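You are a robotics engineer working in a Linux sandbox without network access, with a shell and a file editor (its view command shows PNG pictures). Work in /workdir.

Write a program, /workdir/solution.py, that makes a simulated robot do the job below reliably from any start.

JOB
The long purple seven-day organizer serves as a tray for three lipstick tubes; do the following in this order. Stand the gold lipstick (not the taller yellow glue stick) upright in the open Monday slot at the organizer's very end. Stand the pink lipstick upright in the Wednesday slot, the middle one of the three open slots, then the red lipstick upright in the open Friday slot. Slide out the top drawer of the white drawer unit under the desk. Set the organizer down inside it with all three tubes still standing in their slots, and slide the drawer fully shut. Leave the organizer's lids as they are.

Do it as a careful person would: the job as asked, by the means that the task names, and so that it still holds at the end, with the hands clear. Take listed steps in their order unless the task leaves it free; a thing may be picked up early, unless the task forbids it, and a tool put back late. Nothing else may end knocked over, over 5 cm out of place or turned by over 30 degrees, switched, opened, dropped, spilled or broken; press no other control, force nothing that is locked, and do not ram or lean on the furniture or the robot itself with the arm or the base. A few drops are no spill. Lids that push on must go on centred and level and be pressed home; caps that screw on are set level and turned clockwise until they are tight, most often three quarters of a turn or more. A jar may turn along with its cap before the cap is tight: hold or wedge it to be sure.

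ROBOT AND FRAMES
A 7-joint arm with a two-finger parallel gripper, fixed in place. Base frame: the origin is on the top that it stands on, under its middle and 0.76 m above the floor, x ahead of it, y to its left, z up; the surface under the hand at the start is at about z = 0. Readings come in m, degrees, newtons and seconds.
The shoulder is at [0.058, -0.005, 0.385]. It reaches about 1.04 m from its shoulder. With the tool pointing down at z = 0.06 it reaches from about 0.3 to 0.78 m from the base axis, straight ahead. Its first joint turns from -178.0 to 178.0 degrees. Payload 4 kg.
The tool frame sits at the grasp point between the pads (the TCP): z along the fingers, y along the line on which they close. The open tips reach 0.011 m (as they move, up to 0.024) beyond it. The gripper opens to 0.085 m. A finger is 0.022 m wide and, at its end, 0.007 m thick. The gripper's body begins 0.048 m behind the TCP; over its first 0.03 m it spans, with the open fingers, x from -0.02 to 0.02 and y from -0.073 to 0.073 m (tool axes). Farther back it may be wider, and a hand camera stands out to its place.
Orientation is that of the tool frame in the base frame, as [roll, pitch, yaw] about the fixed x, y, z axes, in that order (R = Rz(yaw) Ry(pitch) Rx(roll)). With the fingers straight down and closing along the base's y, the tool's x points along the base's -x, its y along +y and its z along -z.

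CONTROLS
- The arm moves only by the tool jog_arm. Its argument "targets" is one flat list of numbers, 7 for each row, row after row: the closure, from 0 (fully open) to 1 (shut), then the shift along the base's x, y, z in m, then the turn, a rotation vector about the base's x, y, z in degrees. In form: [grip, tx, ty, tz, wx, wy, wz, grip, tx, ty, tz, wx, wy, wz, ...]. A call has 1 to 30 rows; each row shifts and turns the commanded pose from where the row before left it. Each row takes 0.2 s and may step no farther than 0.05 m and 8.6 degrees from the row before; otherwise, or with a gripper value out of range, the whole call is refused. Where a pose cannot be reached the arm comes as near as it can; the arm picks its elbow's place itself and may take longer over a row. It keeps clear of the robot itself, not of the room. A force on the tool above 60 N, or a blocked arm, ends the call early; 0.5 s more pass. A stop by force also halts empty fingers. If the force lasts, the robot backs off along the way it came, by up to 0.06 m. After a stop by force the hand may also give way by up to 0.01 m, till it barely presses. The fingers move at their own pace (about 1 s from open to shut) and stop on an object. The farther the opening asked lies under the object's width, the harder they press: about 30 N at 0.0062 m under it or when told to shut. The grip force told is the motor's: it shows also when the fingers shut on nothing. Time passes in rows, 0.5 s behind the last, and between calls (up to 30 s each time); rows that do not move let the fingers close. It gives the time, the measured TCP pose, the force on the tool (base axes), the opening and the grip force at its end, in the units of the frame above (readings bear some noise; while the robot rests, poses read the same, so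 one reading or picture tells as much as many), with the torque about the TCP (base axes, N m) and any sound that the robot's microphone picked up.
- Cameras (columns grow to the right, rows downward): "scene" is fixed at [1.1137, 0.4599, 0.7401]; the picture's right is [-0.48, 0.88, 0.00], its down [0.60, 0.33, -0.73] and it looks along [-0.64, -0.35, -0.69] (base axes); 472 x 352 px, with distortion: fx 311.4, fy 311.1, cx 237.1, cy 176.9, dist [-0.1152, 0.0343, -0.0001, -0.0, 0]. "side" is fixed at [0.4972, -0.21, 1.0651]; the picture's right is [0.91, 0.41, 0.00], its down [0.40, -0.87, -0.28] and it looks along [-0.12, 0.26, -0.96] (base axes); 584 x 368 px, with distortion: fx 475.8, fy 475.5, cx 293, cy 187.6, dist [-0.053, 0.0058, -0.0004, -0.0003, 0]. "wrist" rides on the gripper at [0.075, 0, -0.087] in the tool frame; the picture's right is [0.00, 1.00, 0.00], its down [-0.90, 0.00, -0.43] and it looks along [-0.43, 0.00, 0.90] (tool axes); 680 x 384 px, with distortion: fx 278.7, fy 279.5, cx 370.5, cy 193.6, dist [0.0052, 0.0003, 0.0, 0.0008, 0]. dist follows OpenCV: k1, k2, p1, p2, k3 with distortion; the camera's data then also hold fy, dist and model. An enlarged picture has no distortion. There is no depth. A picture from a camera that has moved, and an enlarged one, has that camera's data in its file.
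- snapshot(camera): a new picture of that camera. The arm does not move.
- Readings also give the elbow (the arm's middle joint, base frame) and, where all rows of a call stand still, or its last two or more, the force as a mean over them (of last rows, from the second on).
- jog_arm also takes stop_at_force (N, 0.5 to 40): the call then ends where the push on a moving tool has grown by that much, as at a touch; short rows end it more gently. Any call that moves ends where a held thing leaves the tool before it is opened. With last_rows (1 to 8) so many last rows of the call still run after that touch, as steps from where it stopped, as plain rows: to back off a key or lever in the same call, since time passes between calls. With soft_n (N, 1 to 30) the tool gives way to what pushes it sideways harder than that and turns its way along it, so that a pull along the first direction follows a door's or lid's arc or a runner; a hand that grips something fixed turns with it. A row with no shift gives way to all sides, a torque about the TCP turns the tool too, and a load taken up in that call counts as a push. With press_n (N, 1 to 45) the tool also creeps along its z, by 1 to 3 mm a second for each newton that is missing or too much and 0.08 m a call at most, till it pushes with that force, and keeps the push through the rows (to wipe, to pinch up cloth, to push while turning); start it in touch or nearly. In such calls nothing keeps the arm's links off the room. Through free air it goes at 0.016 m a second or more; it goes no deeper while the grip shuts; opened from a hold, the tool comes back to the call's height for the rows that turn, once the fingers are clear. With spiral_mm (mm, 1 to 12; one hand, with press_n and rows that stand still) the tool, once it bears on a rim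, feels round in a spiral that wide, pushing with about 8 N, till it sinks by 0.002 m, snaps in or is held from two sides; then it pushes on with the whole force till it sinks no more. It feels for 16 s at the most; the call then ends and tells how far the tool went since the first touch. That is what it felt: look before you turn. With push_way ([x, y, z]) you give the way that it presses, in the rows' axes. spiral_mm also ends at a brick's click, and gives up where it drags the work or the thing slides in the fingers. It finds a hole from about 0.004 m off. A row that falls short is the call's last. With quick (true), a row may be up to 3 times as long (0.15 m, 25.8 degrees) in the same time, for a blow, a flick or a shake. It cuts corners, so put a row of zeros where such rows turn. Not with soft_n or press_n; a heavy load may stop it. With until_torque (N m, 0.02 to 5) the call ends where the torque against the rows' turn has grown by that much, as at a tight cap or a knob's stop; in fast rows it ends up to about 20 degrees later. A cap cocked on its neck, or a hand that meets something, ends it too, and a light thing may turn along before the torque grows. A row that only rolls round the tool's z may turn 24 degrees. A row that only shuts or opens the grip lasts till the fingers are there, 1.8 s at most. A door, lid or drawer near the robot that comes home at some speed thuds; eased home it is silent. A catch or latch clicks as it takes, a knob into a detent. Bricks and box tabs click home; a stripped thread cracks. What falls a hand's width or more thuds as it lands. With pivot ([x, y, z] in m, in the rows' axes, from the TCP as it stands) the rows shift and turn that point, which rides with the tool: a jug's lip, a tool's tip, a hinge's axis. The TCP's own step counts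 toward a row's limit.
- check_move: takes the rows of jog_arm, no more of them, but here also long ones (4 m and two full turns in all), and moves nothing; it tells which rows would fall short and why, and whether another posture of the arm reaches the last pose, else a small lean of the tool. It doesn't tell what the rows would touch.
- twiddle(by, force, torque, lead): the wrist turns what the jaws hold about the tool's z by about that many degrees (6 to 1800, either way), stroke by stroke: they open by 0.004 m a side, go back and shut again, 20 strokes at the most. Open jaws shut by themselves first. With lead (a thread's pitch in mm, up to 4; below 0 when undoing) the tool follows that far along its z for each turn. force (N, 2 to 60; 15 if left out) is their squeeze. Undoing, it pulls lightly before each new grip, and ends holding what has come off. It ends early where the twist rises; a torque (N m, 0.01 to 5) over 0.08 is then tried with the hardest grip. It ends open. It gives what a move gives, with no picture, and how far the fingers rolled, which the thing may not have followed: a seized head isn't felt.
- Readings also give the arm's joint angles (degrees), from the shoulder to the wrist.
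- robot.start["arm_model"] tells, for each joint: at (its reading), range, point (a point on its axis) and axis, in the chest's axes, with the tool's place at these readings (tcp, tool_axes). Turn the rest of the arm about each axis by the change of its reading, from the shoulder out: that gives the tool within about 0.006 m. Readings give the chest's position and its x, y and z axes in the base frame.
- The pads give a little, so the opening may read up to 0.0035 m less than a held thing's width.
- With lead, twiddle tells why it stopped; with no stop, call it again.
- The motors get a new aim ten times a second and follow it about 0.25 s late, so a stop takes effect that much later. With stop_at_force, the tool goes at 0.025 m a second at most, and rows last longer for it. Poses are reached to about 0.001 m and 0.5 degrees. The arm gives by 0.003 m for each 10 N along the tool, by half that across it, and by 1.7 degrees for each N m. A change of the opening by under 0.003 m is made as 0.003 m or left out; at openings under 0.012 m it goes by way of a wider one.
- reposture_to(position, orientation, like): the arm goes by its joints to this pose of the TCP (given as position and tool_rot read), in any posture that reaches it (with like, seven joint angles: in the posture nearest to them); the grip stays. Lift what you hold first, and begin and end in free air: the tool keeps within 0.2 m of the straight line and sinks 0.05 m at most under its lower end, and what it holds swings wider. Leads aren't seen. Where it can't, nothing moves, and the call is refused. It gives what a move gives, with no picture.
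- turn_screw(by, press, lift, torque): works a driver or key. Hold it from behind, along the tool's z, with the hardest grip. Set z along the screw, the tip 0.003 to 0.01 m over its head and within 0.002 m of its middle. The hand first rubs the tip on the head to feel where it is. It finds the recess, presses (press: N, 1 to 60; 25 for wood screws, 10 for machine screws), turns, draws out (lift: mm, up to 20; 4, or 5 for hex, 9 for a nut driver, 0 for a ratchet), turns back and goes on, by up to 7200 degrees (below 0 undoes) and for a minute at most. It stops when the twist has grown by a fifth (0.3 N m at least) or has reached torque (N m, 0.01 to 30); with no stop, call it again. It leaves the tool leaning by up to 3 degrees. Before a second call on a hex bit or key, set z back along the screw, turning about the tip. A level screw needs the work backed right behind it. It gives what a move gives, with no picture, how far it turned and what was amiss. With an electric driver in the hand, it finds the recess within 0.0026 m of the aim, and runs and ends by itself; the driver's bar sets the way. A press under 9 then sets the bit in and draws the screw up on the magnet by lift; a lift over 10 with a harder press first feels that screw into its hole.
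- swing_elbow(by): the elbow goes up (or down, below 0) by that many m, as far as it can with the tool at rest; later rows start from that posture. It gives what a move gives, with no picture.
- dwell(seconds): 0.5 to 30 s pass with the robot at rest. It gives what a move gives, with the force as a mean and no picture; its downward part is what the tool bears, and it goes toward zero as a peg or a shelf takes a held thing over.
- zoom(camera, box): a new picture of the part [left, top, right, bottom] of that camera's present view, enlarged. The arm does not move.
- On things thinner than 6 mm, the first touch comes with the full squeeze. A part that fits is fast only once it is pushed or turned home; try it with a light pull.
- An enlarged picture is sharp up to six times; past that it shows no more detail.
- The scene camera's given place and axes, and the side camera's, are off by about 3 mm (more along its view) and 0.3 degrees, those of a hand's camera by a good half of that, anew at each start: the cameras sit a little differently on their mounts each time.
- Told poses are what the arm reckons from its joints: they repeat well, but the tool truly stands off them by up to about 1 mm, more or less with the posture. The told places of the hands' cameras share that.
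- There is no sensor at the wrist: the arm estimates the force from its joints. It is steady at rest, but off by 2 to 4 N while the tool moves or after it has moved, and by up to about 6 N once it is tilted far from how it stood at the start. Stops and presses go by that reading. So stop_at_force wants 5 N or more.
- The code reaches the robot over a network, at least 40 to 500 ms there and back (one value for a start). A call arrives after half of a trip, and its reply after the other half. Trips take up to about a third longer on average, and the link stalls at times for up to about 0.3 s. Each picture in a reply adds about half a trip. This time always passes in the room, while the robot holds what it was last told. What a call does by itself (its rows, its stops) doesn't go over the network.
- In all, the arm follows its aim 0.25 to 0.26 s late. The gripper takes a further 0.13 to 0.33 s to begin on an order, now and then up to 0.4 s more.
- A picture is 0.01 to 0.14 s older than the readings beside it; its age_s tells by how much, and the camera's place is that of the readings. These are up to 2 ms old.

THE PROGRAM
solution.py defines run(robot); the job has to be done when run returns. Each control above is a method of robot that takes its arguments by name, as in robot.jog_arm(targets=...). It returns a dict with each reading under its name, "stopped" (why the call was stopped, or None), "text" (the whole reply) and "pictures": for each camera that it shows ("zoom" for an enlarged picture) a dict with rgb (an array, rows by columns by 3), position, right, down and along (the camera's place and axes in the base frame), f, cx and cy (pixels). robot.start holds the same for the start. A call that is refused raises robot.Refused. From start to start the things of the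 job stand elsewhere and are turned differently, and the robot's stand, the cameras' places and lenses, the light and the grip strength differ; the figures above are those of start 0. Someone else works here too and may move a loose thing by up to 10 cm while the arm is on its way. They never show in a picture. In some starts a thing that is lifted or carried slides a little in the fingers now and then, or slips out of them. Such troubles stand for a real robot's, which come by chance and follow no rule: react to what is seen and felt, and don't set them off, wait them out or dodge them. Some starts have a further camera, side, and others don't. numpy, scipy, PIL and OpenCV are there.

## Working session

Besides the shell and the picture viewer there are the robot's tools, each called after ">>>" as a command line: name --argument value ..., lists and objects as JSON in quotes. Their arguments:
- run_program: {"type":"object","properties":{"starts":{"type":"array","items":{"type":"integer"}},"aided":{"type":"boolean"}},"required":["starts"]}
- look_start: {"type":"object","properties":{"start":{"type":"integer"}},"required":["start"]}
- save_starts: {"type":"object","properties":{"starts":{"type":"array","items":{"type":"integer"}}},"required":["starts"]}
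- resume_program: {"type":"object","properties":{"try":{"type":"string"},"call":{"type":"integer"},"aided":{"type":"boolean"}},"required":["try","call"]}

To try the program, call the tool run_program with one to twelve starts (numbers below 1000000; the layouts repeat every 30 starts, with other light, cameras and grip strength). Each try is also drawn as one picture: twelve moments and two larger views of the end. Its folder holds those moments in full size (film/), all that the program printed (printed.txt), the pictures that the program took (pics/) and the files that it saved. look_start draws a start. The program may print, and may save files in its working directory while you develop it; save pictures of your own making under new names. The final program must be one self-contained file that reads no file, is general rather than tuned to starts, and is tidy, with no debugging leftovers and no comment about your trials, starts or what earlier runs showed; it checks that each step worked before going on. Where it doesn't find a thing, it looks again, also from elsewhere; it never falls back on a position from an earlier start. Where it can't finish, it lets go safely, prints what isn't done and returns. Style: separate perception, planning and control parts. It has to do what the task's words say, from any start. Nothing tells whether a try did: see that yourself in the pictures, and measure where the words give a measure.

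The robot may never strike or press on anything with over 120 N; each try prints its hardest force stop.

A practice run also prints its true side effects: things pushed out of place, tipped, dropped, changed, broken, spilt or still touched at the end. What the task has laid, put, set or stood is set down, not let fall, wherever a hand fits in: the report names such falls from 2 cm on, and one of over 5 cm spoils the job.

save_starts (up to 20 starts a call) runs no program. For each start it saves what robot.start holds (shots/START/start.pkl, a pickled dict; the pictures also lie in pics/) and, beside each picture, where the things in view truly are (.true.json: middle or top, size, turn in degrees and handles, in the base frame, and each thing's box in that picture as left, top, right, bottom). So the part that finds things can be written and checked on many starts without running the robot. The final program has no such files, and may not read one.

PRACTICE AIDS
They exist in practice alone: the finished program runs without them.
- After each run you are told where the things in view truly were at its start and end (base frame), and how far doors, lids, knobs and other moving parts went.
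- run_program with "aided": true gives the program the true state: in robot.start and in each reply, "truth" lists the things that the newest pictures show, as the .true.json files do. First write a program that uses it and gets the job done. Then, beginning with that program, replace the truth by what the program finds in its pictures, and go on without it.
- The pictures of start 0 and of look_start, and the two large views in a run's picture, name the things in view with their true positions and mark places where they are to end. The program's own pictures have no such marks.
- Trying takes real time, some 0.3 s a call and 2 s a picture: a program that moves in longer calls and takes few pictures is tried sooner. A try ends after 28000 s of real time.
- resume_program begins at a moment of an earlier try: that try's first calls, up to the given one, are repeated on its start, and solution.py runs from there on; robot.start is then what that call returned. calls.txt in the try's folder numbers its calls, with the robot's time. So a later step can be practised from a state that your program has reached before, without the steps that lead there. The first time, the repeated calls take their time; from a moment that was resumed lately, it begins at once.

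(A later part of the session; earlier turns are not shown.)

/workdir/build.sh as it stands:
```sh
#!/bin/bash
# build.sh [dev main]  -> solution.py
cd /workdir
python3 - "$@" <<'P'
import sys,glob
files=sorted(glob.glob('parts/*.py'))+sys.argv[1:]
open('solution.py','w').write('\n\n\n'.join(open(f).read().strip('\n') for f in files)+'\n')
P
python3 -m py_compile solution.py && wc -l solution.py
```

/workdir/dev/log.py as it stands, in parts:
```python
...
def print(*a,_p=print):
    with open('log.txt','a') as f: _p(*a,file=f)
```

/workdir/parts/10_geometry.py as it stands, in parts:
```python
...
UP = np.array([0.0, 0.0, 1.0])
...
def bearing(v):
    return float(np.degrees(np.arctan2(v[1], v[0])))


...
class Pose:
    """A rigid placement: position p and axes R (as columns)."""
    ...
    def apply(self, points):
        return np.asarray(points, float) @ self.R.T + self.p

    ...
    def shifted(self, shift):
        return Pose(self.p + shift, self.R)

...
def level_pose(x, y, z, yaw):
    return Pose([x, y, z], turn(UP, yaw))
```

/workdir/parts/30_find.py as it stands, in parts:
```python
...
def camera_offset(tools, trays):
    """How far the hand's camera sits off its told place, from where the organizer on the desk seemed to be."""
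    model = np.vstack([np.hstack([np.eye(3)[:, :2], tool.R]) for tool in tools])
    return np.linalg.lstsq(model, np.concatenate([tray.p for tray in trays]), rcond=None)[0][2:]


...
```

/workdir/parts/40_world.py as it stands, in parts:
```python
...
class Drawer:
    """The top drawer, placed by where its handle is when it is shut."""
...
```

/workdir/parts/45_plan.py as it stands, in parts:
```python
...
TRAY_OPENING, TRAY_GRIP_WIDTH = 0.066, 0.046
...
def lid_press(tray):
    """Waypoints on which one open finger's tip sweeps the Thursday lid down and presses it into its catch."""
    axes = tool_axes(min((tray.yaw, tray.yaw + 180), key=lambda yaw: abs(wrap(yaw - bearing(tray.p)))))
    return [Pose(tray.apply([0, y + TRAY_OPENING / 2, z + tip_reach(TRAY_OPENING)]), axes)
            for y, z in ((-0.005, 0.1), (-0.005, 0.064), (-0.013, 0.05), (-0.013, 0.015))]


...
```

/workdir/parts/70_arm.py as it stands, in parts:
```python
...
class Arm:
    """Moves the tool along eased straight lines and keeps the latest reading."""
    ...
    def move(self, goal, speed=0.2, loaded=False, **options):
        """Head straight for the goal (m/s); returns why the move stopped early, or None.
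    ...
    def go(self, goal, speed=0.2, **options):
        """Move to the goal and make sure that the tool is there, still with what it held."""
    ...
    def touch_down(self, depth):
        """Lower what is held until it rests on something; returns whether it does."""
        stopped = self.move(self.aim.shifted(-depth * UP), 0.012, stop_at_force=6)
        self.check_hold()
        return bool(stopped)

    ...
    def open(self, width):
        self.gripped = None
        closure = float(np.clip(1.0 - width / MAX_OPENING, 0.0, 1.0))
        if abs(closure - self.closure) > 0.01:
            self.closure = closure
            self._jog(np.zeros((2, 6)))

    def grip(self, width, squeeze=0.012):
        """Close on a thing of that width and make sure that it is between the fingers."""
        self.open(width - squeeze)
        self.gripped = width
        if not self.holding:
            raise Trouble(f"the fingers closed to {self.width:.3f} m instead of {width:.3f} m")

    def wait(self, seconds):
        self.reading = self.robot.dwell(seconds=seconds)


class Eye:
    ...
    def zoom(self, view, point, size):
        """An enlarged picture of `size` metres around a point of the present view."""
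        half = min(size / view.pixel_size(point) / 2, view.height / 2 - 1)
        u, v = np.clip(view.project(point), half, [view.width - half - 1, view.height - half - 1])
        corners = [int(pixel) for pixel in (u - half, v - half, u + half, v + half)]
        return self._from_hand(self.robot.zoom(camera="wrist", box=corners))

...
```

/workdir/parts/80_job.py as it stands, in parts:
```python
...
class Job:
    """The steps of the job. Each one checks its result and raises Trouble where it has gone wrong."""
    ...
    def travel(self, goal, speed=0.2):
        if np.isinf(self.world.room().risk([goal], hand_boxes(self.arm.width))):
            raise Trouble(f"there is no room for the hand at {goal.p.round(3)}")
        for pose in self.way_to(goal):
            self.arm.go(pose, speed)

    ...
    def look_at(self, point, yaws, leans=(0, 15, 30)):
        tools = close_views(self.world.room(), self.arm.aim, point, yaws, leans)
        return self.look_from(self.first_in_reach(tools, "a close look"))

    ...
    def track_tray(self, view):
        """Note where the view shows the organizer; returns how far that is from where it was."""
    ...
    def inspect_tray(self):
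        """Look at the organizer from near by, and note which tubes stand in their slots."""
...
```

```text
truly, at the end (base frame, m): desk top drawer middle [0.715, -0.13, -0.171], slid to 0.0 (shut 0.0, open 0.447); pill organizer middle [0.614, -0.036, -0.196], turned 180.0 degrees; lipstick cap middle [0.583, -0.036, -0.151], turned -87.0 degrees; lipstick cap middle [0.645, -0.037, -0.151], turned -87.0 degrees; eraser middle [0.82, 0.01, 0.006], turned -150.0 degrees; crumpled paper middle [0.869, 0.076, 0.023], turned 40.0 degrees; pill organizer saturday lid middle [0.552, -0.033, -0.184], turned to -0.0 degrees (shut 0.0, open 125.0); pill organizer thursday lid middle [0.614, -0.033, -0.184], turned to -0.0 degrees (shut 0.0, open 125.0); pill organizer sunday lid middle [0.521, -0.033, -0.184], turned to -0.0 degrees (shut 0.0, open 125.0); lipstick cap middle [0.707, -0.038, -0.151], turned -87.0 degrees; pill organizer tuesday lid middle [0.676, -0.033, -0.184], turned to -0.0 degrees (shut 0.0, open 125.0); pill organizer friday lid middle [0.583, -0.07, -0.167], turned to 125.0 degrees (shut 0.0, open 125.0); pill organizer wednesday lid middle [0.645, -0.07, -0.167], turned to 125.0 degrees (shut 0.0, open 125.0); blank coaster middle [0.67, -0.14, 0.003], turned 0.0 degrees; pill organizer monday lid middle [0.707, -0.07, -0.167], turned to 125.0 degrees (shut 0.0, open 125.0); seal embosser lever middle [0.53, -0.168, 0.046], turned to -0.0 degrees (shut 0.0, open 7.0)
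truly, parts that move: desk top drawer slides from 0 (shut) to 447 (open) mm: 0 at the start, 0 to 301 on the way, 0 at the end; pill organizer saturday lid turns from 0 (shut) to 125 (open) degrees: -0 at the start, -0 to -0 on the way, -0 at the end; pill organizer sunday lid turns from 0 (shut) to 125 (open) degrees: -0 at the start, -0 to -0 on the way, -0 at the end; pill organizer thursday lid turns from 0 (shut) to 125 (open) degrees: -0 at the start, -0 to 0.1 on the way, -0 at the end; pill organizer friday lid turns from 0 (shut) to 125 (open) degrees: 125 at the start, 125 to 125 on the way, 125 at the end; pill organizer wednesday lid turns from 0 (shut) to 125 (open) degrees: 125 at the start, 125 to 125 on the way, 125 at the end; pill organizer tuesday lid turns from 0 (shut) to 125 (open) degrees: -0 at the start, -0 to -0 on the way, -0 at the end; badge press lever turns from 0 (shut) to 21 (open) degrees: -0 at the start, -0 to -0 on the way, -0 at the end
The job is done.

start 910: the program ran to its end; ended at 366 s after 206 calls; force stops 0; side effects: none; picture: runs/041_start910/film.png
truly, at the start (base frame, m): lipstick middle [0.39, -0.05, 0.033], turned 0.0 degrees; pill organizer Monday cell top [0.71, 0.099, 0.004], turned -168.0 degrees; lipstick middle [0.55, -0.06, 0.033], turned 0.0 degrees; pill organizer Wednesday cell top [0.649, 0.086, 0.004], turned -168.0 degrees; lipstick middle [0.37, 0.04, 0.033], turned 0.0 degrees; pill organizer Friday cell top [0.589, 0.074, 0.004], turned -168.0 degrees; desk top drawer middle [0.665, -0.13, -0.171], slid to 0.0 (shut 0.0, open 0.447); pill organizer middle [0.619, 0.08, 0.01], turned -168.0 degrees; badge press lever middle [0.33, -0.207, 0.117], turned to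 -0.0 degrees (shut 0.0, open 21.0); seal embosser lever middle [0.48, -0.168, 0.046], turned to -0.0 degrees (shut 0.0, open 7.0); seal embosser middle [0.48, -0.19, 0.02], turned 180.0 degrees; lipstick cap middle [0.55, -0.06, 0.052], turned 0.0 degrees; heat press start button middle [0.525, -0.338, 0.017], slid to -0.0 (shut 0.0, open 0.002); badge press middle [0.33, -0.25, 0.07], turned 180.0 degrees; lipstick cap middle [0.39, -0.05, 0.052], turned 0.0 degrees; heat press platen middle [0.57, -0.443, 0.059], turned to -0.0 degrees (shut 0.0, open 80.0)
truly, at the end (base frame, m): desk top drawer middle [0.665, -0.13, -0.171], slid to 0.0 (shut 0.0, open 0.447); pill organizer middle [0.567, -0.032, -0.196], turned 179.0 degrees; lipstick cap middle [0.536, -0.033, -0.151], turned -87.0 degrees; lipstick cap middle [0.597, -0.033, -0.151], turned -87.0 degrees; eraser middle [0.77, 0.01, 0.006], turned -150.0 degrees; pill organizer saturday lid middle [0.505, -0.028, -0.184], turned to -0.0 degrees (shut 0.0, open 125.0); crumpled paper middle [0.819, 0.076, 0.023], turned 40.0 degrees; pill organizer sunday lid middle [0.474, -0.028, -0.184], turned to -0.0 degrees (shut 0.0, open 125.0); pill organizer thursday lid middle [0.567, -0.029, -0.184], turned to -0.0 degrees (shut 0.0, open 125.0); lipstick cap middle [0.66, -0.034, -0.151], turned -88.0 degrees; pill organizer tuesday lid middle [0.629, -0.03, -0.184], turned to -0.0 degrees (shut 0.0, open 125.0); pill organizer friday lid middle [0.535, -0.066, -0.167], turned to 125.0 degrees (shut 0.0, open 125.0); pill organizer wednesday lid middle [0.597, -0.067, -0.167], turned to 125.0 degrees (shut 0.0, open 125.0); pill organizer monday lid middle [0.659, -0.067, -0.167], turned to 125.0 degrees (shut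 0.0, open 125.0); blank coaster middle [0.62, -0.14, 0.003], turned 0.0 degrees; seal embosser lever middle [0.48, -0.168, 0.046], turned to -0.0 degrees (shut 0.0, open 7.0)
truly, parts that move: desk top drawer slides from 0 (shut) to 447 (open) mm: 0 at the start, 0 to 300.6 on the way, 0 at the end; badge press lever turns from 0 (shut) to 21 (open) degrees: -0 at the start, -0 to -0 on the way, -0 at the end; seal embosser lever turns from 0 (shut) to 7 (open) degrees: -0 at the start, -0 to -0 on the way, -0 at the end; heat press start button slides from 0 (shut) to 2 (open) mm: -0 at the start, -0 to -0 on the way, -0 at the end; heat press platen turns from 0 (shut) to 80 (open) degrees: -0 at the start, -0 to -0 on the way, -0 at the end; pill organizer friday lid turns from 0 (shut) to 125 (open) degrees: 125 at the start, 125 to 125 on the way, 125 at the end; pill organizer saturday lid turns from 0 (shut) to 125 (open) degrees: -0 at the start, -0 to -0 on the way, -0 at the end; pill organizer sunday lid turns from 0 (shut) to 125 (open) degrees: -0 at the start, -0 to -0 on the way, -0 at the end
The job is done.

start 911: the program ran to its end; ended at 349 s after 206 calls; force stops 0; side effects: none; picture: runs/041_start911/film.png
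truly, at the start (base frame, m): lipstick middle [0.44, -0.05, 0.033], turned 0.0 degrees; pill organizer Monday cell top [0.546, 0.04, 0.004], turned -15.0 degrees; lipstick middle [0.6, -0.06, 0.033], turned 0.0 degrees; pill organizer Wednesday cell top [0.606, 0.023, 0.004], turned -15.0 degrees; lipstick middle [0.42, 0.04, 0.033], turned 0.0 degrees; pill organizer Friday cell top [0.666, 0.007, 0.004], turned -15.0 degrees; desk top drawer middle [0.715, -0.13, -0.171], slid to 0.0 (shut 0.0, open 0.447); pill organizer middle [0.636, 0.015, 0.01], turned -15.0 degrees; pill organizer monday lid middle [0.555, 0.072, 0.039], turned to 125.0 degrees (shut 0.0, open 125.0); lipstick cap middle [0.42, 0.04, 0.052], turned 0.0 degrees; pill organizer wednesday lid middle [0.615, 0.056, 0.039], turned to 125.0 degrees (shut 0.0, open 125.0); pill organizer tuesday lid middle [0.575, 0.028, 0.022], turned to -0.0 degrees (shut 0.0, open 125.0); pill organizer friday lid middle [0.675, 0.04, 0.039], turned to 125.0 degrees (shut 0.0, open 125.0); lipstick cap middle [0.44, -0.05, 0.052], turned 0.0 degrees; pill organizer thursday lid middle [0.635, 0.012, 0.022], turned to -0.0 degrees (shut 0.0, open 125.0); lipstick cap middle [0.6, -0.06, 0.052], turned 0.0 degrees
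truly, at the end (base frame, m): lipstick middle [0.523, -0.032, -0.169], turned 91.0 degrees; lipstick middle [0.647, -0.031, -0.169], turned 91.0 degrees; desk top drawer middle [0.715, -0.13, -0.171], slid to 0.0 (shut 0.0, open 0.447); pill organizer middle [0.615, -0.032, -0.196], turned 1.0 degrees; pill organizer wednesday lid middle [0.584, 0.002, -0.167], turned to 125.0 degrees (shut 0.0, open 125.0); pill organizer monday lid middle [0.522, 0.001, -0.167], turned to 125.0 degrees (shut 0.0, open 125.0); pill organizer friday lid middle [0.646, 0.002, -0.167], turned to 125.0 degrees (shut 0.0, open 125.0); lipstick cap middle [0.585, -0.03, -0.151], turned 91.0 degrees; lipstick cap middle [0.523, -0.032, -0.151], turned 91.0 degrees; lipstick cap middle [0.647, -0.031, -0.151], turned 91.0 degrees; eraser middle [0.82, 0.01, 0.006], turned -150.0 degrees; crumpled paper middle [0.869, 0.076, 0.023], turned 40.0 degrees; pill organizer tuesday lid middle [0.553, -0.035, -0.184], turned to -0.0 degrees (shut 0.0, open 125.0); pill organizer thursday lid middle [0.615, -0.035, -0.184], turned to 0.0 degrees (shut 0.0, open 125.0); pill organizer saturday lid middle [0.677, -0.034, -0.184], turned to -0.0 degrees (shut 0.0, open 125.0); pill organizer sunday lid middle [0.708, -0.034, -0.184], turned to -0.0 degrees (shut 0.0, open 125.0)
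truly, parts that move: desk top drawer slides from 0 (shut) to 447 (open) mm: 0 at the start, 0 to 300.4 on the way, 0 at the end; pill organizer monday lid turns from 0 (shut) to 125 (open) degrees: 125 at the start, 125 to 125 on the way, 125 at the end; pill organizer wednesday lid turns from 0 (shut) to 125 (open) degrees: 125 at the start, 125 to 125 on the way, 125 at the end; pill organizer tuesday lid turns from 0 (shut) to 125 (open) degrees: -0 at the start, -0 to -0 on the way, -0 at the end; pill organizer friday lid turns from 0 (shut) to 125 (open) degrees: 125 at the start, 125 to 125 on the way, 125 at the end; pill organizer thursday lid turns from 0 (shut) to 125 (open) degrees: -0 at the start, -0 to 0.1 on the way, 0 at the end; badge press lever turns from 0 (shut) to 21 (open) degrees: -0 at the start, -0 to -0 on the way, -0 at the end; seal embosser lever turns from 0 (shut) to 7 (open) degrees: -0 at the start, -0 to -0 on the way, -0 at the end
The job is done.

start 912: the program ran to its end; ended at 408 s after 243 calls; force stops 0; side effects: none; picture: runs/041_start912/film.png
truly, at the start (base frame, m): lipstick middle [0.39, -0.05, 0.033], turned 0.0 degrees; pill organizer Monday cell top [0.535, 0.102, 0.004], turned -28.0 degrees; lipstick middle [0.55, -0.06, 0.033], turned 0.0 degrees; pill organizer Wednesday cell top [0.59, 0.073, 0.004], turned -28.0 degrees; lipstick middle [0.37, 0.04, 0.033], turned 0.0 degrees; pill organizer Friday cell top [0.644, 0.045, 0.004], turned -28.0 degrees; desk top drawer middle [0.665, -0.13, -0.171], slid to 0.0 (shut 0.0, open 0.447); pill organizer middle [0.617, 0.059, 0.01], turned -28.0 degrees; seal embosser lever middle [0.48, -0.168, 0.046], turned to -0.0 degrees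 (shut 0.0, open 7.0); badge press lever middle [0.33, -0.207, 0.117], turned to -0.0 degrees (shut 0.0, open 21.0); lipstick cap middle [0.55, -0.06, 0.052], turned 0.0 degrees; seal embosser middle [0.48, -0.19, 0.02], turned 180.0 degrees; lipstick cap middle [0.39, -0.05, 0.052], turned 0.0 degrees; blank coaster middle [0.62, -0.14, 0.003], turned 0.0 degrees; heat press start button middle [0.525, -0.338, 0.017], slid to -0.0 (shut 0.0, open 0.002); badge press middle [0.33, -0.25, 0.07], turned 180.0 degrees
truly, at the end (base frame, m): lipstick middle [0.473, -0.03, -0.169], turned 88.0 degrees; lipstick middle [0.535, -0.03, -0.169], turned 87.0 degrees; lipstick middle [0.598, -0.03, -0.169], turned 88.0 degrees; desk top drawer middle [0.665, -0.13, -0.171], slid to 0.0 (shut 0.0, open 0.447); pill organizer middle [0.566, -0.03, -0.196], turned 0.0 degrees; pill organizer wednesday lid middle [0.535, 0.004, -0.167], turned to 125.0 degrees (shut 0.0, open 125.0); pill organizer monday lid middle [0.473, 0.004, -0.167], turned to 125.0 degrees (shut 0.0, open 125.0); pill organizer friday lid middle [0.597, 0.004, -0.167], turned to 125.0 degrees (shut 0.0, open 125.0); lipstick cap middle [0.535, -0.03, -0.151], turned 87.0 degrees; lipstick cap middle [0.473, -0.03, -0.151], turned 88.0 degrees; lipstick cap middle [0.598, -0.03, -0.151], turned 88.0 degrees; eraser middle [0.77, 0.01, 0.006], turned -150.0 degrees; crumpled paper middle [0.819, 0.076, 0.023], turned 40.0 degrees; pill organizer tuesday lid middle [0.504, -0.033, -0.184], turned to -0.0 degrees (shut 0.0, open 125.0); pill organizer thursday lid middle [0.566, -0.033, -0.182], turned to 5.2 degrees (shut 0.0, open 125.0); pill organizer saturday lid middle [0.628, -0.033, -0.184], turned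 to -0.0 degrees (shut 0.0, open 125.0)
truly, parts that move: desk top drawer slides from 0 (shut) to 447 (open) mm: 0 at the start, 0 to 300.8 on the way, 0 at the end; seal embosser lever turns from 0 (shut) to 7 (open) degrees: -0 at the start, -0 to -0 on the way, -0 at the end; badge press lever turns from 0 (shut) to 21 (open) degrees: -0 at the start, -0 to -0 on the way, -0 at the end; heat press start button slides from 0 (shut) to 2 (open) mm: -0 at the start, -0 to -0 on the way, -0 at the end; pill organizer monday lid turns from 0 (shut) to 125 (open) degrees: 125 at the start, 125 to 125 on the way, 125 at the end; pill organizer wednesday lid turns from 0 (shut) to 125 (open) degrees: 125 at the start, 125 to 125 on the way, 125 at the end; pill organizer tuesday lid turns from 0 (shut) to 125 (open) degrees: -0 at the start, -0 to -0 on the way, -0 at the end; pill organizer friday lid turns from 0 (shut) to 125 (open) degrees: 125 at the start, 125 to 125 on the way, 125 at the end
The job is done.

start 913: the program ran to its end; ended at 344 s after 205 calls; force stops 0; side effects: none; picture: runs/041_start913/film.png
truly, at the start (base frame, m): lipstick middle [0.44, -0.05, 0.033], turned 0.0 degrees; pill organizer Monday cell top [0.485, 0.031, 0.004], turned 2.0 degrees; lipstick middle [0.6, -0.06, 0.033], turned 0.0 degrees; pill organizer Wednesday cell top [0.547, 0.034, 0.004], turned 2.0 degrees; lipstick middle [0.42, 0.04, 0.033], turned 0.0 degrees; pill organizer Friday cell top [0.609, 0.036, 0.004], turned 2.0 degrees; desk top drawer middle [0.715, -0.13, -0.171], slid to 0.0 (shut 0.0, open 0.447); pill organizer middle [0.578, 0.035, 0.01], turned 2.0 degrees; lipstick cap middle [0.6, -0.06, 0.052], turned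 0.0 degrees; seal embosser lever middle [0.53, -0.168, 0.046], turned to -0.0 degrees (shut 0.0, open 7.0); badge press lever middle [0.38, -0.207, 0.117], turned to -0.0 degrees (shut 0.0, open 21.0); lipstick cap middle [0.44, -0.05, 0.052], turned 0.0 degrees; pill organizer tuesday lid middle [0.516, 0.029, 0.022], turned to -0.0 degrees (shut 0.0, open 125.0); lipstick cap middle [0.42, 0.04, 0.052], turned 0.0 degrees; seal embosser middle [0.53, -0.19, 0.02], turned 180.0 degrees; pill organizer thursday lid middle [0.578, 0.032, 0.022], turned to -0.0 degrees (shut 0.0, open 125.0)
truly, at the end (base frame, m): lipstick middle [0.524, -0.031, -0.169], turned 103.0 degrees; desk top drawer middle [0.715, -0.13, -0.171], slid to 0.0 (shut 0.0, open 0.447); pill organizer middle [0.617, -0.031, -0.196], turned 1.0 degrees; pill organizer wednesday lid middle [0.585, 0.002, -0.167], turned to 125.0 degrees (shut 0.0, open 125.0); pill organizer monday lid middle [0.523, 0.002, -0.167], turned to 125.0 degrees (shut 0.0, open 125.0); pill organizer friday lid middle [0.647, 0.003, -0.167], turned to 125.0 degrees (shut 0.0, open 125.0); lipstick cap middle [0.586, -0.031, -0.151], turned 88.0 degrees; lipstick cap middle [0.524, -0.031, -0.151], turned 103.0 degrees; lipstick cap middle [0.648, -0.03, -0.151], turned 89.0 degrees; eraser middle [0.82, 0.01, 0.006], turned -150.0 degrees; crumpled paper middle [0.869, 0.076, 0.023], turned 40.0 degrees; pill organizer tuesday lid middle [0.555, -0.035, -0.184], turned to -0.0 degrees (shut 0.0, open 125.0); pill organizer thursday lid middle [0.617, -0.034, -0.184], turned to -0.0 degrees (shut 0.0, open 125.0); pill organizer saturday lid middle [0.679, -0.034, -0.184], turned to -0.0 degrees (shut 0.0, open 125.0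); pill organizer sunday lid middle [0.71, -0.033, -0.184], turned to -0.0 degrees (shut 0.0, open 125.0); blank coaster middle [0.67, -0.14, 0.003], turned 0.0 degrees
truly, parts that move: desk top drawer slides from 0 (shut) to 447 (open) mm: 0 at the start, 0 to 300.3 on the way, 0 at the end; seal embosser lever turns from 0 (shut) to 7 (open) degrees: -0 at the start, -0 to -0 on the way, -0 at the end; badge press lever turns from 0 (shut) to 21 (open) degrees: -0 at the start, -0 to -0 on the way, -0 at the end; pill organizer tuesday lid turns from 0 (shut) to 125 (open) degrees: -0 at the start, -0 to -0 on the way, -0 at the end; pill organizer thursday lid turns from 0 (shut) to 125 (open) degrees: -0 at the start, -0 to -0 on the way, -0 at the end; pill organizer wednesday lid turns from 0 (shut) to 125 (open) degrees: 125 at the start, 125 to 125 on the way, 125 at the end; pill organizer monday lid turns from 0 (shut) to 125 (open) degrees: 125 at the start, 125 to 125 on the way, 125 at the end; pill organizer friday lid turns from 0 (shut) to 125 (open) degrees: 125 at the start, 125 to 125 on the way, 125 at the end
The job is done.

start 914: the program ran to its end; ended at 337 s after 205 calls; force stops 0; side effects: none; picture: runs/041_start914/film.png
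truly, at the start (base frame, m): lipstick middle [0.44, -0.05, 0.033], turned 0.0 degrees; pill organizer Monday cell top [0.574, 0.099, 0.004], turned -20.0 degrees; lipstick middle [0.6, -0.06, 0.033], turned 0.0 degrees; pill organizer Wednesday cell top [0.633, 0.078, 0.004], turned -20.0 degrees; lipstick middle [0.42, 0.04, 0.033], turned 0.0 degrees; pill organizer Friday cell top [0.691, 0.058, 0.004], turned -20.0 degrees; desk top drawer middle [0.715, -0.13, -0.171], slid to 0.0 (shut 0.0, open 0.447); pill organizer middle [0.662, 0.068, 0.01], turned -20.0 degrees; badge press lever middle [0.38, -0.207, 0.117], turned to -0.0 degrees (shut 0.0, open 21.0); lipstick cap middle [0.6, -0.06, 0.052], turned 0.0 degrees; seal embosser lever middle [0.53, -0.168, 0.046], turned to -0.0 degrees (shut 0.0, open 7.0); lipstick cap middle [0.44, -0.05, 0.052], turned 0.0 degrees; seal embosser middle [0.53, -0.19, 0.02], turned 180.0 degrees; lipstick cap middle [0.42, 0.04, 0.052], turned 0.0 degrees; blank coaster middle [0.67, -0.14, 0.003], turned 0.0 degrees; badge press middle [0.38, -0.25, 0.07], turned 180.0 degrees
truly, at the end (base frame, m): lipstick middle [0.585, -0.03, -0.169], turned 94.0 degrees; desk top drawer middle [0.715, -0.13, -0.171], slid to 0.0 (shut 0.0, open 0.447); pill organizer middle [0.615, -0.032, -0.196], turned 0.0 degrees; pill organizer wednesday lid middle [0.584, 0.002, -0.167], turned to 125.0 degrees (shut 0.0, open 125.0); pill organizer monday lid middle [0.522, 0.002, -0.167], turned to 125.0 degrees (shut 0.0, open 125.0); pill organizer friday lid middle [0.646, 0.002, -0.167], turned to 125.0 degrees (shut 0.0, open 125.0); lipstick cap middle [0.585, -0.03, -0.151], turned 94.0 degrees; lipstick cap middle [0.646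, -0.03, -0.151], turned 95.0 degrees; eraser middle [0.82, 0.01, 0.006], turned -150.0 degrees; crumpled paper middle [0.869, 0.076, 0.023], turned 40.0 degrees; pill organizer tuesday lid middle [0.553, -0.035, -0.184], turned to -0.0 degrees (shut 0.0, open 125.0); pill organizer thursday lid middle [0.615, -0.035, -0.184], turned to -0.0 degrees (shut 0.0, open 125.0); pill organizer saturday lid middle [0.677, -0.035, -0.184], turned to -0.0 degrees (shut 0.0, open 125.0); pill organizer sunday lid middle [0.708, -0.034, -0.184], turned to -0.0 degrees (shut 0.0, open 125.0); blank coaster middle [0.67, -0.14, 0.003], turned 0.0 degrees; seal embosser lever middle [0.53, -0.168, 0.046], turned to -0.0 degrees (shut 0.0, open 7.0)
truly, parts that move: desk top drawer slides from 0 (shut) to 447 (open) mm: 0 at the start, 0 to 300.3 on the way, 0 at the end; badge press lever turns from 0 (shut) to 21 (open) degrees: -0 at the start, -0 to -0 on the way, -0 at the end; seal embosser lever turns from 0 (shut) to 7 (open) degrees: -0 at the start, -0 to -0 on the way, -0 at the end; pill organizer monday lid turns from 0 (shut) to 125 (open) degrees: 125 at the start, 125 to 125 on the way, 125 at the end; pill organizer wednesday lid turns from 0 (shut) to 125 (open) degrees: 125 at the start, 125 to 125 on the way, 125 at the end; pill organizer tuesday lid turns from 0 (shut) to 125 (open) degrees: -0 at the start, -0 to -0 on the way, -0 at the end; pill organizer friday lid turns from 0 (shut) to 125 (open) degrees: 125 at the start, 125 to 125 on the way, 125 at the end; pill organizer thursday lid turns from 0 (shut) to 125 (open) degrees: -0 at the start, -0 to 1.6 on the way, -0 at the end
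The job is done.
```

```bash
cd /workdir && ls runs/041_start906; tail -52 runs/041_start906/calls.txt | head -32 | tr '\n' ';'; echo; tail -62 runs/041_start912/calls.txt | head -42| tr '\n' ';'; echo; grep -n "def lid_piece" -A12 parts/15_shapes.py; grep -n "^HAND_BOXES" -A8 parts/15_shapes.py; grep -n "def finger_boxes" -A14 parts/15_shapes.py; grep -h -o "thursday lid=[0-9.]*" runs/*/log.txt | sort | uniq -c | sort -rn | head
```

```text
calls.txt
film
film.png
pics
printed.txt
solution.py
153 240.9 s snapshot;154 243.2 s jog_arm;155 243.3 s check_move;156 246.7 s jog_arm;157 247.9 s jog_arm;158 248.1 s snapshot;159 249.6 s jog_arm;160 254.2 s jog_arm;161 256.1 s jog_arm;162 257.9 s jog_arm;163 258.0 s snapshot;164 262.6 s jog_arm;165 266.2 s jog_arm;166 266.4 s snapshot;167 270.3 s jog_arm;168 271.7 s jog_arm;169 274.5 s jog_arm;170 274.7 s check_move;171 275.9 s jog_arm;172 279.4 s jog_arm;173 279.5 s snapshot;174 282.1 s jog_arm;175 283.7 s jog_arm;176 287.3 s jog_arm;177 289.2 s jog_arm;178 291.8 s jog_arm;179 293.4 s jog_arm;180 297.8 s jog_arm;181 299.3 s jog_arm;182 300.5 s jog_arm;183 302.1 s jog_arm;184 303.9 s jog_arm;
182 282.4 s snapshot;183 284.7 s jog_arm;184 284.8 s check_move;185 288.3 s jog_arm;186 289.5 s jog_arm;187 289.7 s snapshot;188 291.5 s jog_arm;189 296.2 s jog_arm;190 298.0 s jog_arm;191 299.9 s jog_arm;192 300.0 s snapshot;193 304.0 s jog_arm;194 307.7 s jog_arm;195 307.8 s snapshot;196 311.4 s jog_arm;197 313.0 s jog_arm;198 315.8 s jog_arm;199 316.0 s check_move;200 317.0 s jog_arm;201 320.4 s jog_arm;202 320.6 s snapshot;203 325.9 s jog_arm;204 327.1 s jog_arm;205 330.6 s jog_arm;206 332.8 s jog_arm;207 336.3 s jog_arm;208 339.1 s jog_arm;209 339.3 s check_move;210 340.6 s jog_arm;211 344.0 s jog_arm;212 344.1 s snapshot;213 347.7 s jog_arm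;214 349.3 s jog_arm;215 353.0 s jog_arm;216 354.8 s jog_arm;217 357.5 s jog_arm;218 359.3 s jog_arm;219 363.7 s jog_arm;220 365.2 s jog_arm;221 366.4 s jog_arm;222 368.1 s jog_arm;223 369.9 s jog_arm;
26:def lid_piece(day, angle):
27-    """The lid of a day (-3 is Monday), swung open by `angle`."""
28-    hinge = Pose([day * PITCH, TRAY_HALF_WIDTH, HINGE_Z], turn([-1, 0, 0], angle))
29-    return hinge.apply(box((-LID_WIDTH / 2, LID_WIDTH / 2), (-LID_LENGTH, 0), (-0.0008, 0.0018)))
30-
31-
32-def handle_shape():
33-    bend = [(HANDLE_SPAN / 2 - HANDLE_BEND * (1 - np.sin(a)), -HANDLE_BEND * (1 - np.cos(a)), 0)
34-            for a in np.linspace(0, np.pi / 2, 3)]
35-    right = np.array(bend + [(HANDLE_SPAN / 2, -HANDLE_STANDOFF, 0)])
36-    spine = np.vstack([right[::-1] * [-1, 1, 1], right])
37-    return [rod(a, b, HANDLE_RADIUS, 12, 0.0) for a, b in zip(spine, spine[1:])]
38-
56:HAND_BOXES = [((-0.02, 0.02), (-0.04, 0.04), (-0.078, -0.062)),
57-              ((-0.038, 0.038), (-0.062, 0.062), (-0.1, -0.078)),
58-              ((-0.046, 0.046), (-0.046, 0.046), (-0.35, -0.1)),
59-              ((0.0, 0.097), (-0.018, 0.018), (-0.12, -0.074)),
60-              ((0.0, 0.085), (-0.048, 0.048), (-0.2, -0.135))]
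61-TUBE = [rod((0, 0, 0), (0, 0, FOOT_LENGTH), FOOT_RADIUS),
62-        rod((0, 0, FOOT_LENGTH), (0, 0, TUBE_LENGTH), TUBE_RADIUS)]
63-TUBE_TOP = [rod((0, 0, TUBE_LENGTH - 0.002), (0, 0, TUBE_LENGTH), TUBE_RADIUS)]
64-TRAY_BODY = box((-TRAY_HALF_LENGTH, TRAY_HALF_LENGTH), (-TRAY_HALF_WIDTH, TRAY_HALF_WIDTH), (0, TRAY_HEIGHT))
45:def finger_boxes(opening):
46-    """Both fingers with their linkage, as (x, y, z) ranges in the tool frame."""
47-    half, tip = opening / 2, tip_reach(opening)
48-    right = [((-0.011, 0.011), (half, half + 0.008), (tip - 0.018, tip)),
49-             ((-0.011, 0.011), (half, half + 0.014), (tip - 0.036, tip - 0.018)),
50-             ((-0.014, 0.014), (half, half + 0.026), (tip - 0.046, tip - 0.036)),
51-             ((-0.02, 0.02), (min(half, 0.02), half + 0.034), (-0.05, tip - 0.046)),
52-             ((-0.02, 0.02), (0.012, max(half + 0.034, 0.06)), (-0.078, -0.048))]
53-    return right + [(x, (-y[1], -y[0]), z) for x, y, z in right]
54-
55-
56-HAND_BOXES = [((-0.02, 0.02), (-0.04, 0.04), (-0.078, -0.062)),
57-              ((-0.038, 0.038), (-0.062, 0.062), (-0.1, -0.078)),
58-              ((-0.046, 0.046), (-0.046, 0.046), (-0.35, -0.1)),
59-              ((0.0, 0.097), (-0.018, 0.018), (-0.12, -0.074)),
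   1274 thursday lid=
     82 thursday lid=14.4
     12 thursday lid=0.0
      4 thursday lid=10.4
      3 thursday lid=0.1
      2 thursday lid=5.1
      2 thursday lid=26.2
      1 thursday lid=5.2
      1 thursday lid=10.3
```

```bash
cd /workdir && cat > dev/e9.py <<'E'
def run(robot):
    arm=Arm(robot)
    def lid():
        r=robot.snapshot(camera='wrist')
        T=r.get('truth',[])
        return [t['now'] for t in T if 'thursday' in t['name']],[(t['centre'],t['tilt']) for t in T if t['name']=='pill organizer']
    def show(n): r=arm.reading; print(n,r['position'],r['ft_force'],r['gripper_width'],r['finger_force'],'STOP' if r['stopped'] else '',[l for l in r['text'].split('\n') if 'heard' in l] or '',lid())
    show('start')
    arm.grip(TRAY_GRIP_WIDTH); show('grip')
    arm.go(arm.aim.shifted(0.03*UP),0.04); show('lift')
    arm.wait(3); show('wait')
    arm.touch_down(0.05); show('down')
    arm.open(TRAY_OPENING); show('open')
    arm.go(arm.aim.shifted(0.1*UP),0.06); show('up')
E
./build.sh dev/e9.py
```

```text
1768 solution.py
```

>>> resume_program --try "041_start912" --call 189 --aided true

```text
start 912: the program ran to its end; ended at 313 s after 13 calls; force stops 0; side effects: none; picture: runs/042_start912/film.png
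truly, at the start (base frame, m): lipstick middle [0.39, -0.05, 0.033], turned 0.0 degrees; pill organizer Monday cell top [0.535, 0.102, 0.004], turned -28.0 degrees; lipstick middle [0.55, -0.06, 0.033], turned 0.0 degrees; pill organizer Wednesday cell top [0.59, 0.073, 0.004], turned -28.0 degrees; lipstick middle [0.37, 0.04, 0.033], turned 0.0 degrees; pill organizer Friday cell top [0.644, 0.045, 0.004], turned -28.0 degrees; desk top drawer middle [0.665, -0.13, -0.171], slid to 0.0 (shut 0.0, open 0.447); pill organizer middle [0.617, 0.059, 0.01], turned -28.0 degrees; seal embosser lever middle [0.48, -0.168, 0.046], turned to -0.0 degrees (shut 0.0, open 7.0); badge press lever middle [0.33, -0.207, 0.117], turned to -0.0 degrees (shut 0.0, open 21.0); lipstick cap middle [0.55, -0.06, 0.052], turned 0.0 degrees; seal embosser middle [0.48, -0.19, 0.02], turned 180.0 degrees; lipstick cap middle [0.39, -0.05, 0.052], turned 0.0 degrees; blank coaster middle [0.62, -0.14, 0.003], turned 0.0 degrees; heat press start button middle [0.525, -0.338, 0.017], slid to -0.0 (shut 0.0, open 0.002); badge press middle [0.33, -0.25, 0.07], turned 180.0 degrees
truly, at the end (base frame, m): lipstick middle [0.537, 0.104, 0.037], turned 60.0 degrees; pill organizer Monday cell top [0.536, 0.104, 0.004], turned -28.0 degrees; lipstick middle [0.592, 0.076, 0.037], turned 59.0 degrees; pill organizer Wednesday cell top [0.591, 0.075, 0.004], turned -28.0 degrees; lipstick middle [0.647, 0.047, 0.037], turned 60.0 degrees; pill organizer Friday cell top [0.646, 0.046, 0.004], turned -28.0 degrees; desk top drawer middle [0.665, 0.17, -0.171], slid to 0.3007 (shut 0.0, open 0.447); pill organizer middle [0.618, 0.061, 0.01], turned -28.0 degrees; desk pedestal drawer1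 top [0.665, 0.108, -0.206], turned 180.0 degrees; lipstick cap middle [0.592, 0.076, 0.056], turned 59.0 degrees; lipstick cap middle [0.647, 0.047, 0.056], turned 60.0 degrees; pill organizer wednesday lid middle [0.607, 0.105, 0.039], turned to 125.0 degrees (shut 0.0, open 125.0); pill organizer friday lid middle [0.662, 0.076, 0.039], turned to 125.0 degrees (shut 0.0, open 125.0); pill organizer thursday lid middle [0.617, 0.058, 0.024], turned to 5.2 degrees (shut 0.0, open 125.0); lipstick cap middle [0.537, 0.104, 0.056], turned 60.0 degrees; pill organizer tuesday lid middle [0.562, 0.087, 0.022], turned to -0.0 degrees (shut 0.0, open 125.0)
truly, parts that move: desk top drawer slides from 0 (shut) to 447 (open) mm: 0 at the start, 0 to 300.7 on the way, 300.7 at the end; seal embosser lever turns from 0 (shut) to 7 (open) degrees: -0 at the start, -0 to -0 on the way, -0 at the end; badge press lever turns from 0 (shut) to 21 (open) degrees: -0 at the start, -0 to -0 on the way, -0 at the end; heat press start button slides from 0 (shut) to 2 (open) mm: -0 at the start, -0 to -0 on the way, -0 at the end; pill organizer monday lid turns from 0 (shut) to 125 (open) degrees: 125 at the start, 125 to 125 on the way, 125 at the end; pill organizer wednesday lid turns from 0 (shut) to 125 (open) degrees: 125 at the start, 125 to 125 on the way, 125 at the end; pill organizer tuesday lid turns from 0 (shut) to 125 (open) degrees: -0 at the start, -0 to -0 on the way, -0 at the end; pill organizer friday lid turns from 0 (shut) to 125 (open) degrees: 125 at the start, 125 to 125 on the way, 125 at the end
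start [0.6158, 0.0595, 0.0222] [0.5, 1.5, 1.5] 0.0661 0.0   ([-0.0], [([0.617, 0.059, 0.01], 0)])
grip [0.6163, 0.0595, 0.0223] [1.7, 1.0, 1.9] 0.0459 37.5   ([-0.0], [([0.618, 0.061, 0.01], 0)])
lift [0.6161, 0.0594, 0.0521] [0.3, 0.4, -0.3] 0.0456 38.0   ([2.4], [([0.618, 0.06, 0.038], 4)])
wait [0.6159, 0.0594, 0.0524] [0.2, 0.5, -0.3] 0.0456 38.0   ([2.4], [([0.618, 0.06, 0.038], 4)])
down [0.6166, 0.059, 0.0255] [-0.8, -0.3, 0.6] 0.0456 37.4 STOP  ([2.4], [([0.618, 0.06, 0.011], 2)])
open [0.6162, 0.059, 0.0253] [-0.3, 0.0, 1.1] 0.0664 0.1   ([5.2], [([0.618, 0.061, 0.01], 0)])
up [0.6164, 0.0594, 0.1253] [-0.3, 1.7, 1.1] 0.0664 0.1   ([5.2], [([0.618, 0.061, 0.01], 0)])
```

```bash
cd /workdir && cat > dev/e9.py <<'E'
def run(robot):
    arm=Arm(robot)
    def lid():
        r=robot.snapshot(camera='wrist')
        T=r.get('truth',[])
        return [t['now'] for t in T if 'thursday' in t['name']],[(t['centre'],t['tilt']) for t in T if t['name']=='pill organizer']
    def show(n): r=arm.reading; print(n,r['position'],r['tool_rot'],r['ft_force'],r['gripper_width'],r['finger_force'],'STOP' if r['stopped'] else '',[l for l in r['text'].split('\n') if 'heard' in l] or '',lid())
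    show('start')
    arm.move(arm.aim.shifted(0.02*UP),0.05); show('up')
    for z in (-0.170,-0.1734,-0.178):
        arm.move(Pose([*arm.aim.p[:2],z],arm.aim.R),0.015,loaded=True,stop_at_force=20); show(f'press {z}')
        arm.move(arm.aim.shifted(0.02*UP),0.05); show('up')
    arm.move(arm.aim.shifted(0.06*UP),0.05); show('up')
E
./build.sh dev/e9.py
```

```text
1767 solution.py
```

>>> resume_program --try "041_start912" --call 207 --aided true

```text
start 912: the program ran to its end; ended at 356 s after 17 calls; force stops 0; side effects: none; picture: runs/043_start912/film.png
truly, at the start (base frame, m): lipstick middle [0.39, -0.05, 0.033], turned 0.0 degrees; pill organizer Monday cell top [0.535, 0.102, 0.004], turned -28.0 degrees; lipstick middle [0.55, -0.06, 0.033], turned 0.0 degrees; pill organizer Wednesday cell top [0.59, 0.073, 0.004], turned -28.0 degrees; lipstick middle [0.37, 0.04, 0.033], turned 0.0 degrees; pill organizer Friday cell top [0.644, 0.045, 0.004], turned -28.0 degrees; desk top drawer middle [0.665, -0.13, -0.171], slid to 0.0 (shut 0.0, open 0.447); pill organizer middle [0.617, 0.059, 0.01], turned -28.0 degrees; seal embosser lever middle [0.48, -0.168, 0.046], turned to -0.0 degrees (shut 0.0, open 7.0); badge press lever middle [0.33, -0.207, 0.117], turned to -0.0 degrees (shut 0.0, open 21.0); lipstick cap middle [0.55, -0.06, 0.052], turned 0.0 degrees; seal embosser middle [0.48, -0.19, 0.02], turned 180.0 degrees; lipstick cap middle [0.39, -0.05, 0.052], turned 0.0 degrees; blank coaster middle [0.62, -0.14, 0.003], turned 0.0 degrees; heat press start button middle [0.525, -0.338, 0.017], slid to -0.0 (shut 0.0, open 0.002); badge press middle [0.33, -0.25, 0.07], turned 180.0 degrees
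truly, at the end (base frame, m): lipstick middle [0.474, 0.282, -0.169], turned 89.0 degrees; pill organizer Monday cell top [0.473, 0.281, -0.202], turned 1.0 degrees; lipstick middle [0.536, 0.283, -0.169], turned 88.0 degrees; pill organizer Wednesday cell top [0.535, 0.282, -0.202], turned 1.0 degrees; lipstick middle [0.598, 0.284, -0.169], turned 89.0 degrees; pill organizer Friday cell top [0.597, 0.283, -0.202], turned 1.0 degrees; desk top drawer middle [0.665, 0.17, -0.171], slid to 0.3008 (shut 0.0, open 0.447); pill organizer middle [0.566, 0.283, -0.196], turned 1.0 degrees; desk pedestal drawer1 top [0.665, 0.108, -0.206], turned 180.0 degrees; lipstick cap middle [0.536, 0.283, -0.151], turned 88.0 degrees; lipstick cap middle [0.598, 0.284, -0.151], turned 89.0 degrees; pill organizer wednesday lid middle [0.535, 0.316, -0.167], turned to 125.0 degrees (shut 0.0, open 125.0); pill organizer friday lid middle [0.597, 0.317, -0.167], turned to 125.0 degrees (shut 0.0, open 125.0); pill organizer thursday lid middle [0.566, 0.28, -0.184], turned to -0.0 degrees (shut 0.0, open 125.0); lipstick cap middle [0.474, 0.282, -0.151], turned 89.0 degrees; pill organizer tuesday lid middle [0.504, 0.279, -0.184], turned to -0.0 degrees (shut 0.0, open 125.0)
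truly, parts that move: desk top drawer slides from 0 (shut) to 447 (open) mm: 0 at the start, 0 to 300.8 on the way, 300.8 at the end; seal embosser lever turns from 0 (shut) to 7 (open) degrees: -0 at the start, -0 to -0 on the way, -0 at the end; badge press lever turns from 0 (shut) to 21 (open) degrees: -0 at the start, -0 to -0 on the way, -0 at the end; heat press start button slides from 0 (shut) to 2 (open) mm: -0 at the start, -0 to -0 on the way, -0 at the end; pill organizer thursday lid turns from 0 (shut) to 125 (open) degrees: -0 at the start, -0 to -0 on the way, -0 at the end; pill organizer wednesday lid turns from 0 (shut) to 125 (open) degrees: 125 at the start, 125 to 125 on the way, 125 at the end; pill organizer friday lid turns from 0 (shut) to 125 (open) degrees: 125 at the start, 125 to 125 on the way, 125 at the end; pill organizer tuesday lid turns from 0 (shut) to 125 (open) degrees: -0 at the start, -0 to -0 on the way, -0 at the end
start [0.5687, 0.2899, -0.1723] [179.2, -0.5, 0.0] [-0.8, -0.6, 9.3] 0.068 3.6   ([-0.0], [([0.568, 0.28, -0.196], 0)])
up [0.5648, 0.2913, -0.1578] [179.9, 0.0, 0.1] [-1.3, 0.9, 1.2] 0.0689 0.1   ([-0.0], [([0.566, 0.282, -0.196], 0)])
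press -0.17 [0.5646, 0.291, -0.1702] [179.8, 0.0, 0.1] [-0.2, 0.3, 1.6] 0.0689 0.0   ([0.0], [([0.566, 0.282, -0.196], 0)])
up [0.5646, 0.2913, -0.15] [179.9, 0.0, 0.1] [0.1, 1.3, 2.7] 0.0689 0.1   ([-0.0], [([0.566, 0.282, -0.196], 0)])
press -0.1734 [0.5653, 0.2912, -0.1732] [179.8, 0.0, 0.1] [-0.7, 2.1, 3.6] 0.0689 0.0   ([-0.0], [([0.566, 0.283, -0.196], 0)])
up [0.5645, 0.2908, -0.1538] [179.8, 0.0, 0.1] [-1.3, 2.0, -1.1] 0.0689 0.0   ([-0.0], [([0.566, 0.283, -0.196], 0)])
press -0.178 [0.5648, 0.2912, -0.178] [179.8, 0.0, 0.1] [-1.8, 1.2, 1.9] 0.0689 0.1   ([-0.0], [([0.566, 0.283, -0.196], 0)])
up [0.5649, 0.2912, -0.1583] [179.9, 0.0, 0.1] [0.3, 1.1, 1.4] 0.0689 0.1   ([-0.0], [([0.566, 0.283, -0.196], 0)])
up [0.5652, 0.2915, -0.0981] [179.8, 0.0, 0.1] [-0.7, -0.6, -0.6] 0.0689 0.1   ([-0.0], [([0.566, 0.283, -0.196], 0)])
```

```bash
cd /workdir && grep -n "def edge_support" -B1 -A22 parts/25_fit.py; grep -n "^def " parts/25_fit.py parts/20_camera.py; grep -n "    def " parts/20_camera.py
sed -i 's/for y, z in ((-0.005, 0.1), (-0.005, 0.064), (-0.013, 0.05), (-0.013, 0.015))\]/for y, z in ((-0.005, 0.1), (-0.005, 0.064), (-0.009, 0.05), (-0.009, 0.013))]/' parts/45_plan.py; grep -n "0.013))" parts/45_plan.py
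cat > dev/e9.py <<'E'
def run(robot):
    job=Job(robot); w=job.world; arm=job.arm
    def truth():
        T=robot.snapshot(camera='wrist').get('truth',[])
        return T,([t['now'] for t in T if 'thursday' in t['name']],[(t['centre'],t['tilt']) for t in T if t['name']=='pill organizer'])
    def show(n): r=arm.reading; print(n,r['position'],r['ft_force'],r['gripper_width'],'STOP' if r['stopped'] else '',[l for l in r['text'].split('\n') if 'heard' in l] or '',truth()[1])
    T,_=truth(); t=[t for t in T if t['name']=='pill organizer'][0]; d=[t for t in T if t['name']=='desk top drawer'][0]
    w.tray=level_pose(*t['centre'][:2],t['centre'][2]-0.01,t['yaw'])
    ax=np.array(d['axis']); h=level_pose(*(np.array(d['handles'][0])-d['now']*ax),bearing(ax)-90)
    w.drawer=Drawer(h); w.drawer.pulled=d['now']; w.edge=Pose((h.p-0.02*ax)*[1,1,0],h.R)
    def looks():
        tools,trays=[],[]
        for side in (90,-90):
            v=job.look_at(w.tray.p,[w.tray.yaw+side]); job.track_tray(v); tools.append(arm.pose); trays.append(w.tray)
            job.eye.zoom(v,w.tray.apply([0,-0.01,0.02]),0.17)
        return tools,trays
    tools,trays=looks(); off=camera_offset(tools,trays); print(off); job.eye.offset=off
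    job.inspect_tray(); show('start')
    for force in (8,20):
        above,*sweep=lid_press(w.tray)
        arm.open(TRAY_OPENING); job.travel(above)
        for pose in sweep:
            if arm.move(pose,0.015,loaded=True,stop_at_force=force): break
        show(f'press {force}')
        arm.move(arm.aim.shifted(0.085*UP),0.05); show('up')
        if force==8: looks()
        job.inspect_tray()
E
./build.sh dev/e9.py dev/wrap.py
```

```text
102-
103:def edge_support(view, shape, pose, hidden):
104-    """How much of the shape's visible outline lies on edges of any colour, from 0 to 1."""
105-    points, normals = outline(view, shape, pose, spacing=2.0)
106-    lines = view.project(pose.apply(points))[:, None] + np.arange(-2.5, 2.6)[:, None] * normals[:, None]
107-    lines = lines[sample(hidden, lines, outside=1.0).max(1) < 0.01]
108-    logs = np.log(view.rgb_at(lines) + 20)
109-    contrast = np.linalg.norm(logs[:, 3:] - logs[:, :-3], axis=-1).max(1)
110-    return float(np.clip((contrast - 0.08) / 0.15, 0, 1).sum() / max(len(lines), 0.4 * len(points), 1))
parts/25_fit.py:3:def outline(view, shape, pose, spacing=3.0):
parts/25_fit.py:30:def find_edges(view, colour, pixels, normals, reach, hidden):
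parts/25_fit.py:54:def fit(views, shape, pose, colour, freedom, reach=0.008, hidden=None):
parts/25_fit.py:89:def agreement(view, shape, pose, colour, covered=False):
parts/25_fit.py:103:def edge_support(view, shape, pose, hidden):
parts/20_camera.py:68:def grown(mask, pixels):
parts/20_camera.py:75:def sample(image, pixels, outside=0.0):
6:    def __init__(self, picture, hand=None):
19:    def _distort(self, xy):
27:    def project(self, points):
33:    def rays(self, pixels):
40:    def on_level(self, pixels, z):
45:    def pixel_size(self, point):
48:    def rgb_at(self, pixels):
51:    def colour(self, name):
60:    def silhouette(self, pieces, margin=0):
192:            for y, z in ((-0.005, 0.1), (-0.005, 0.064), (-0.009, 0.05), (-0.009, 0.013))]
1848 solution.py
```

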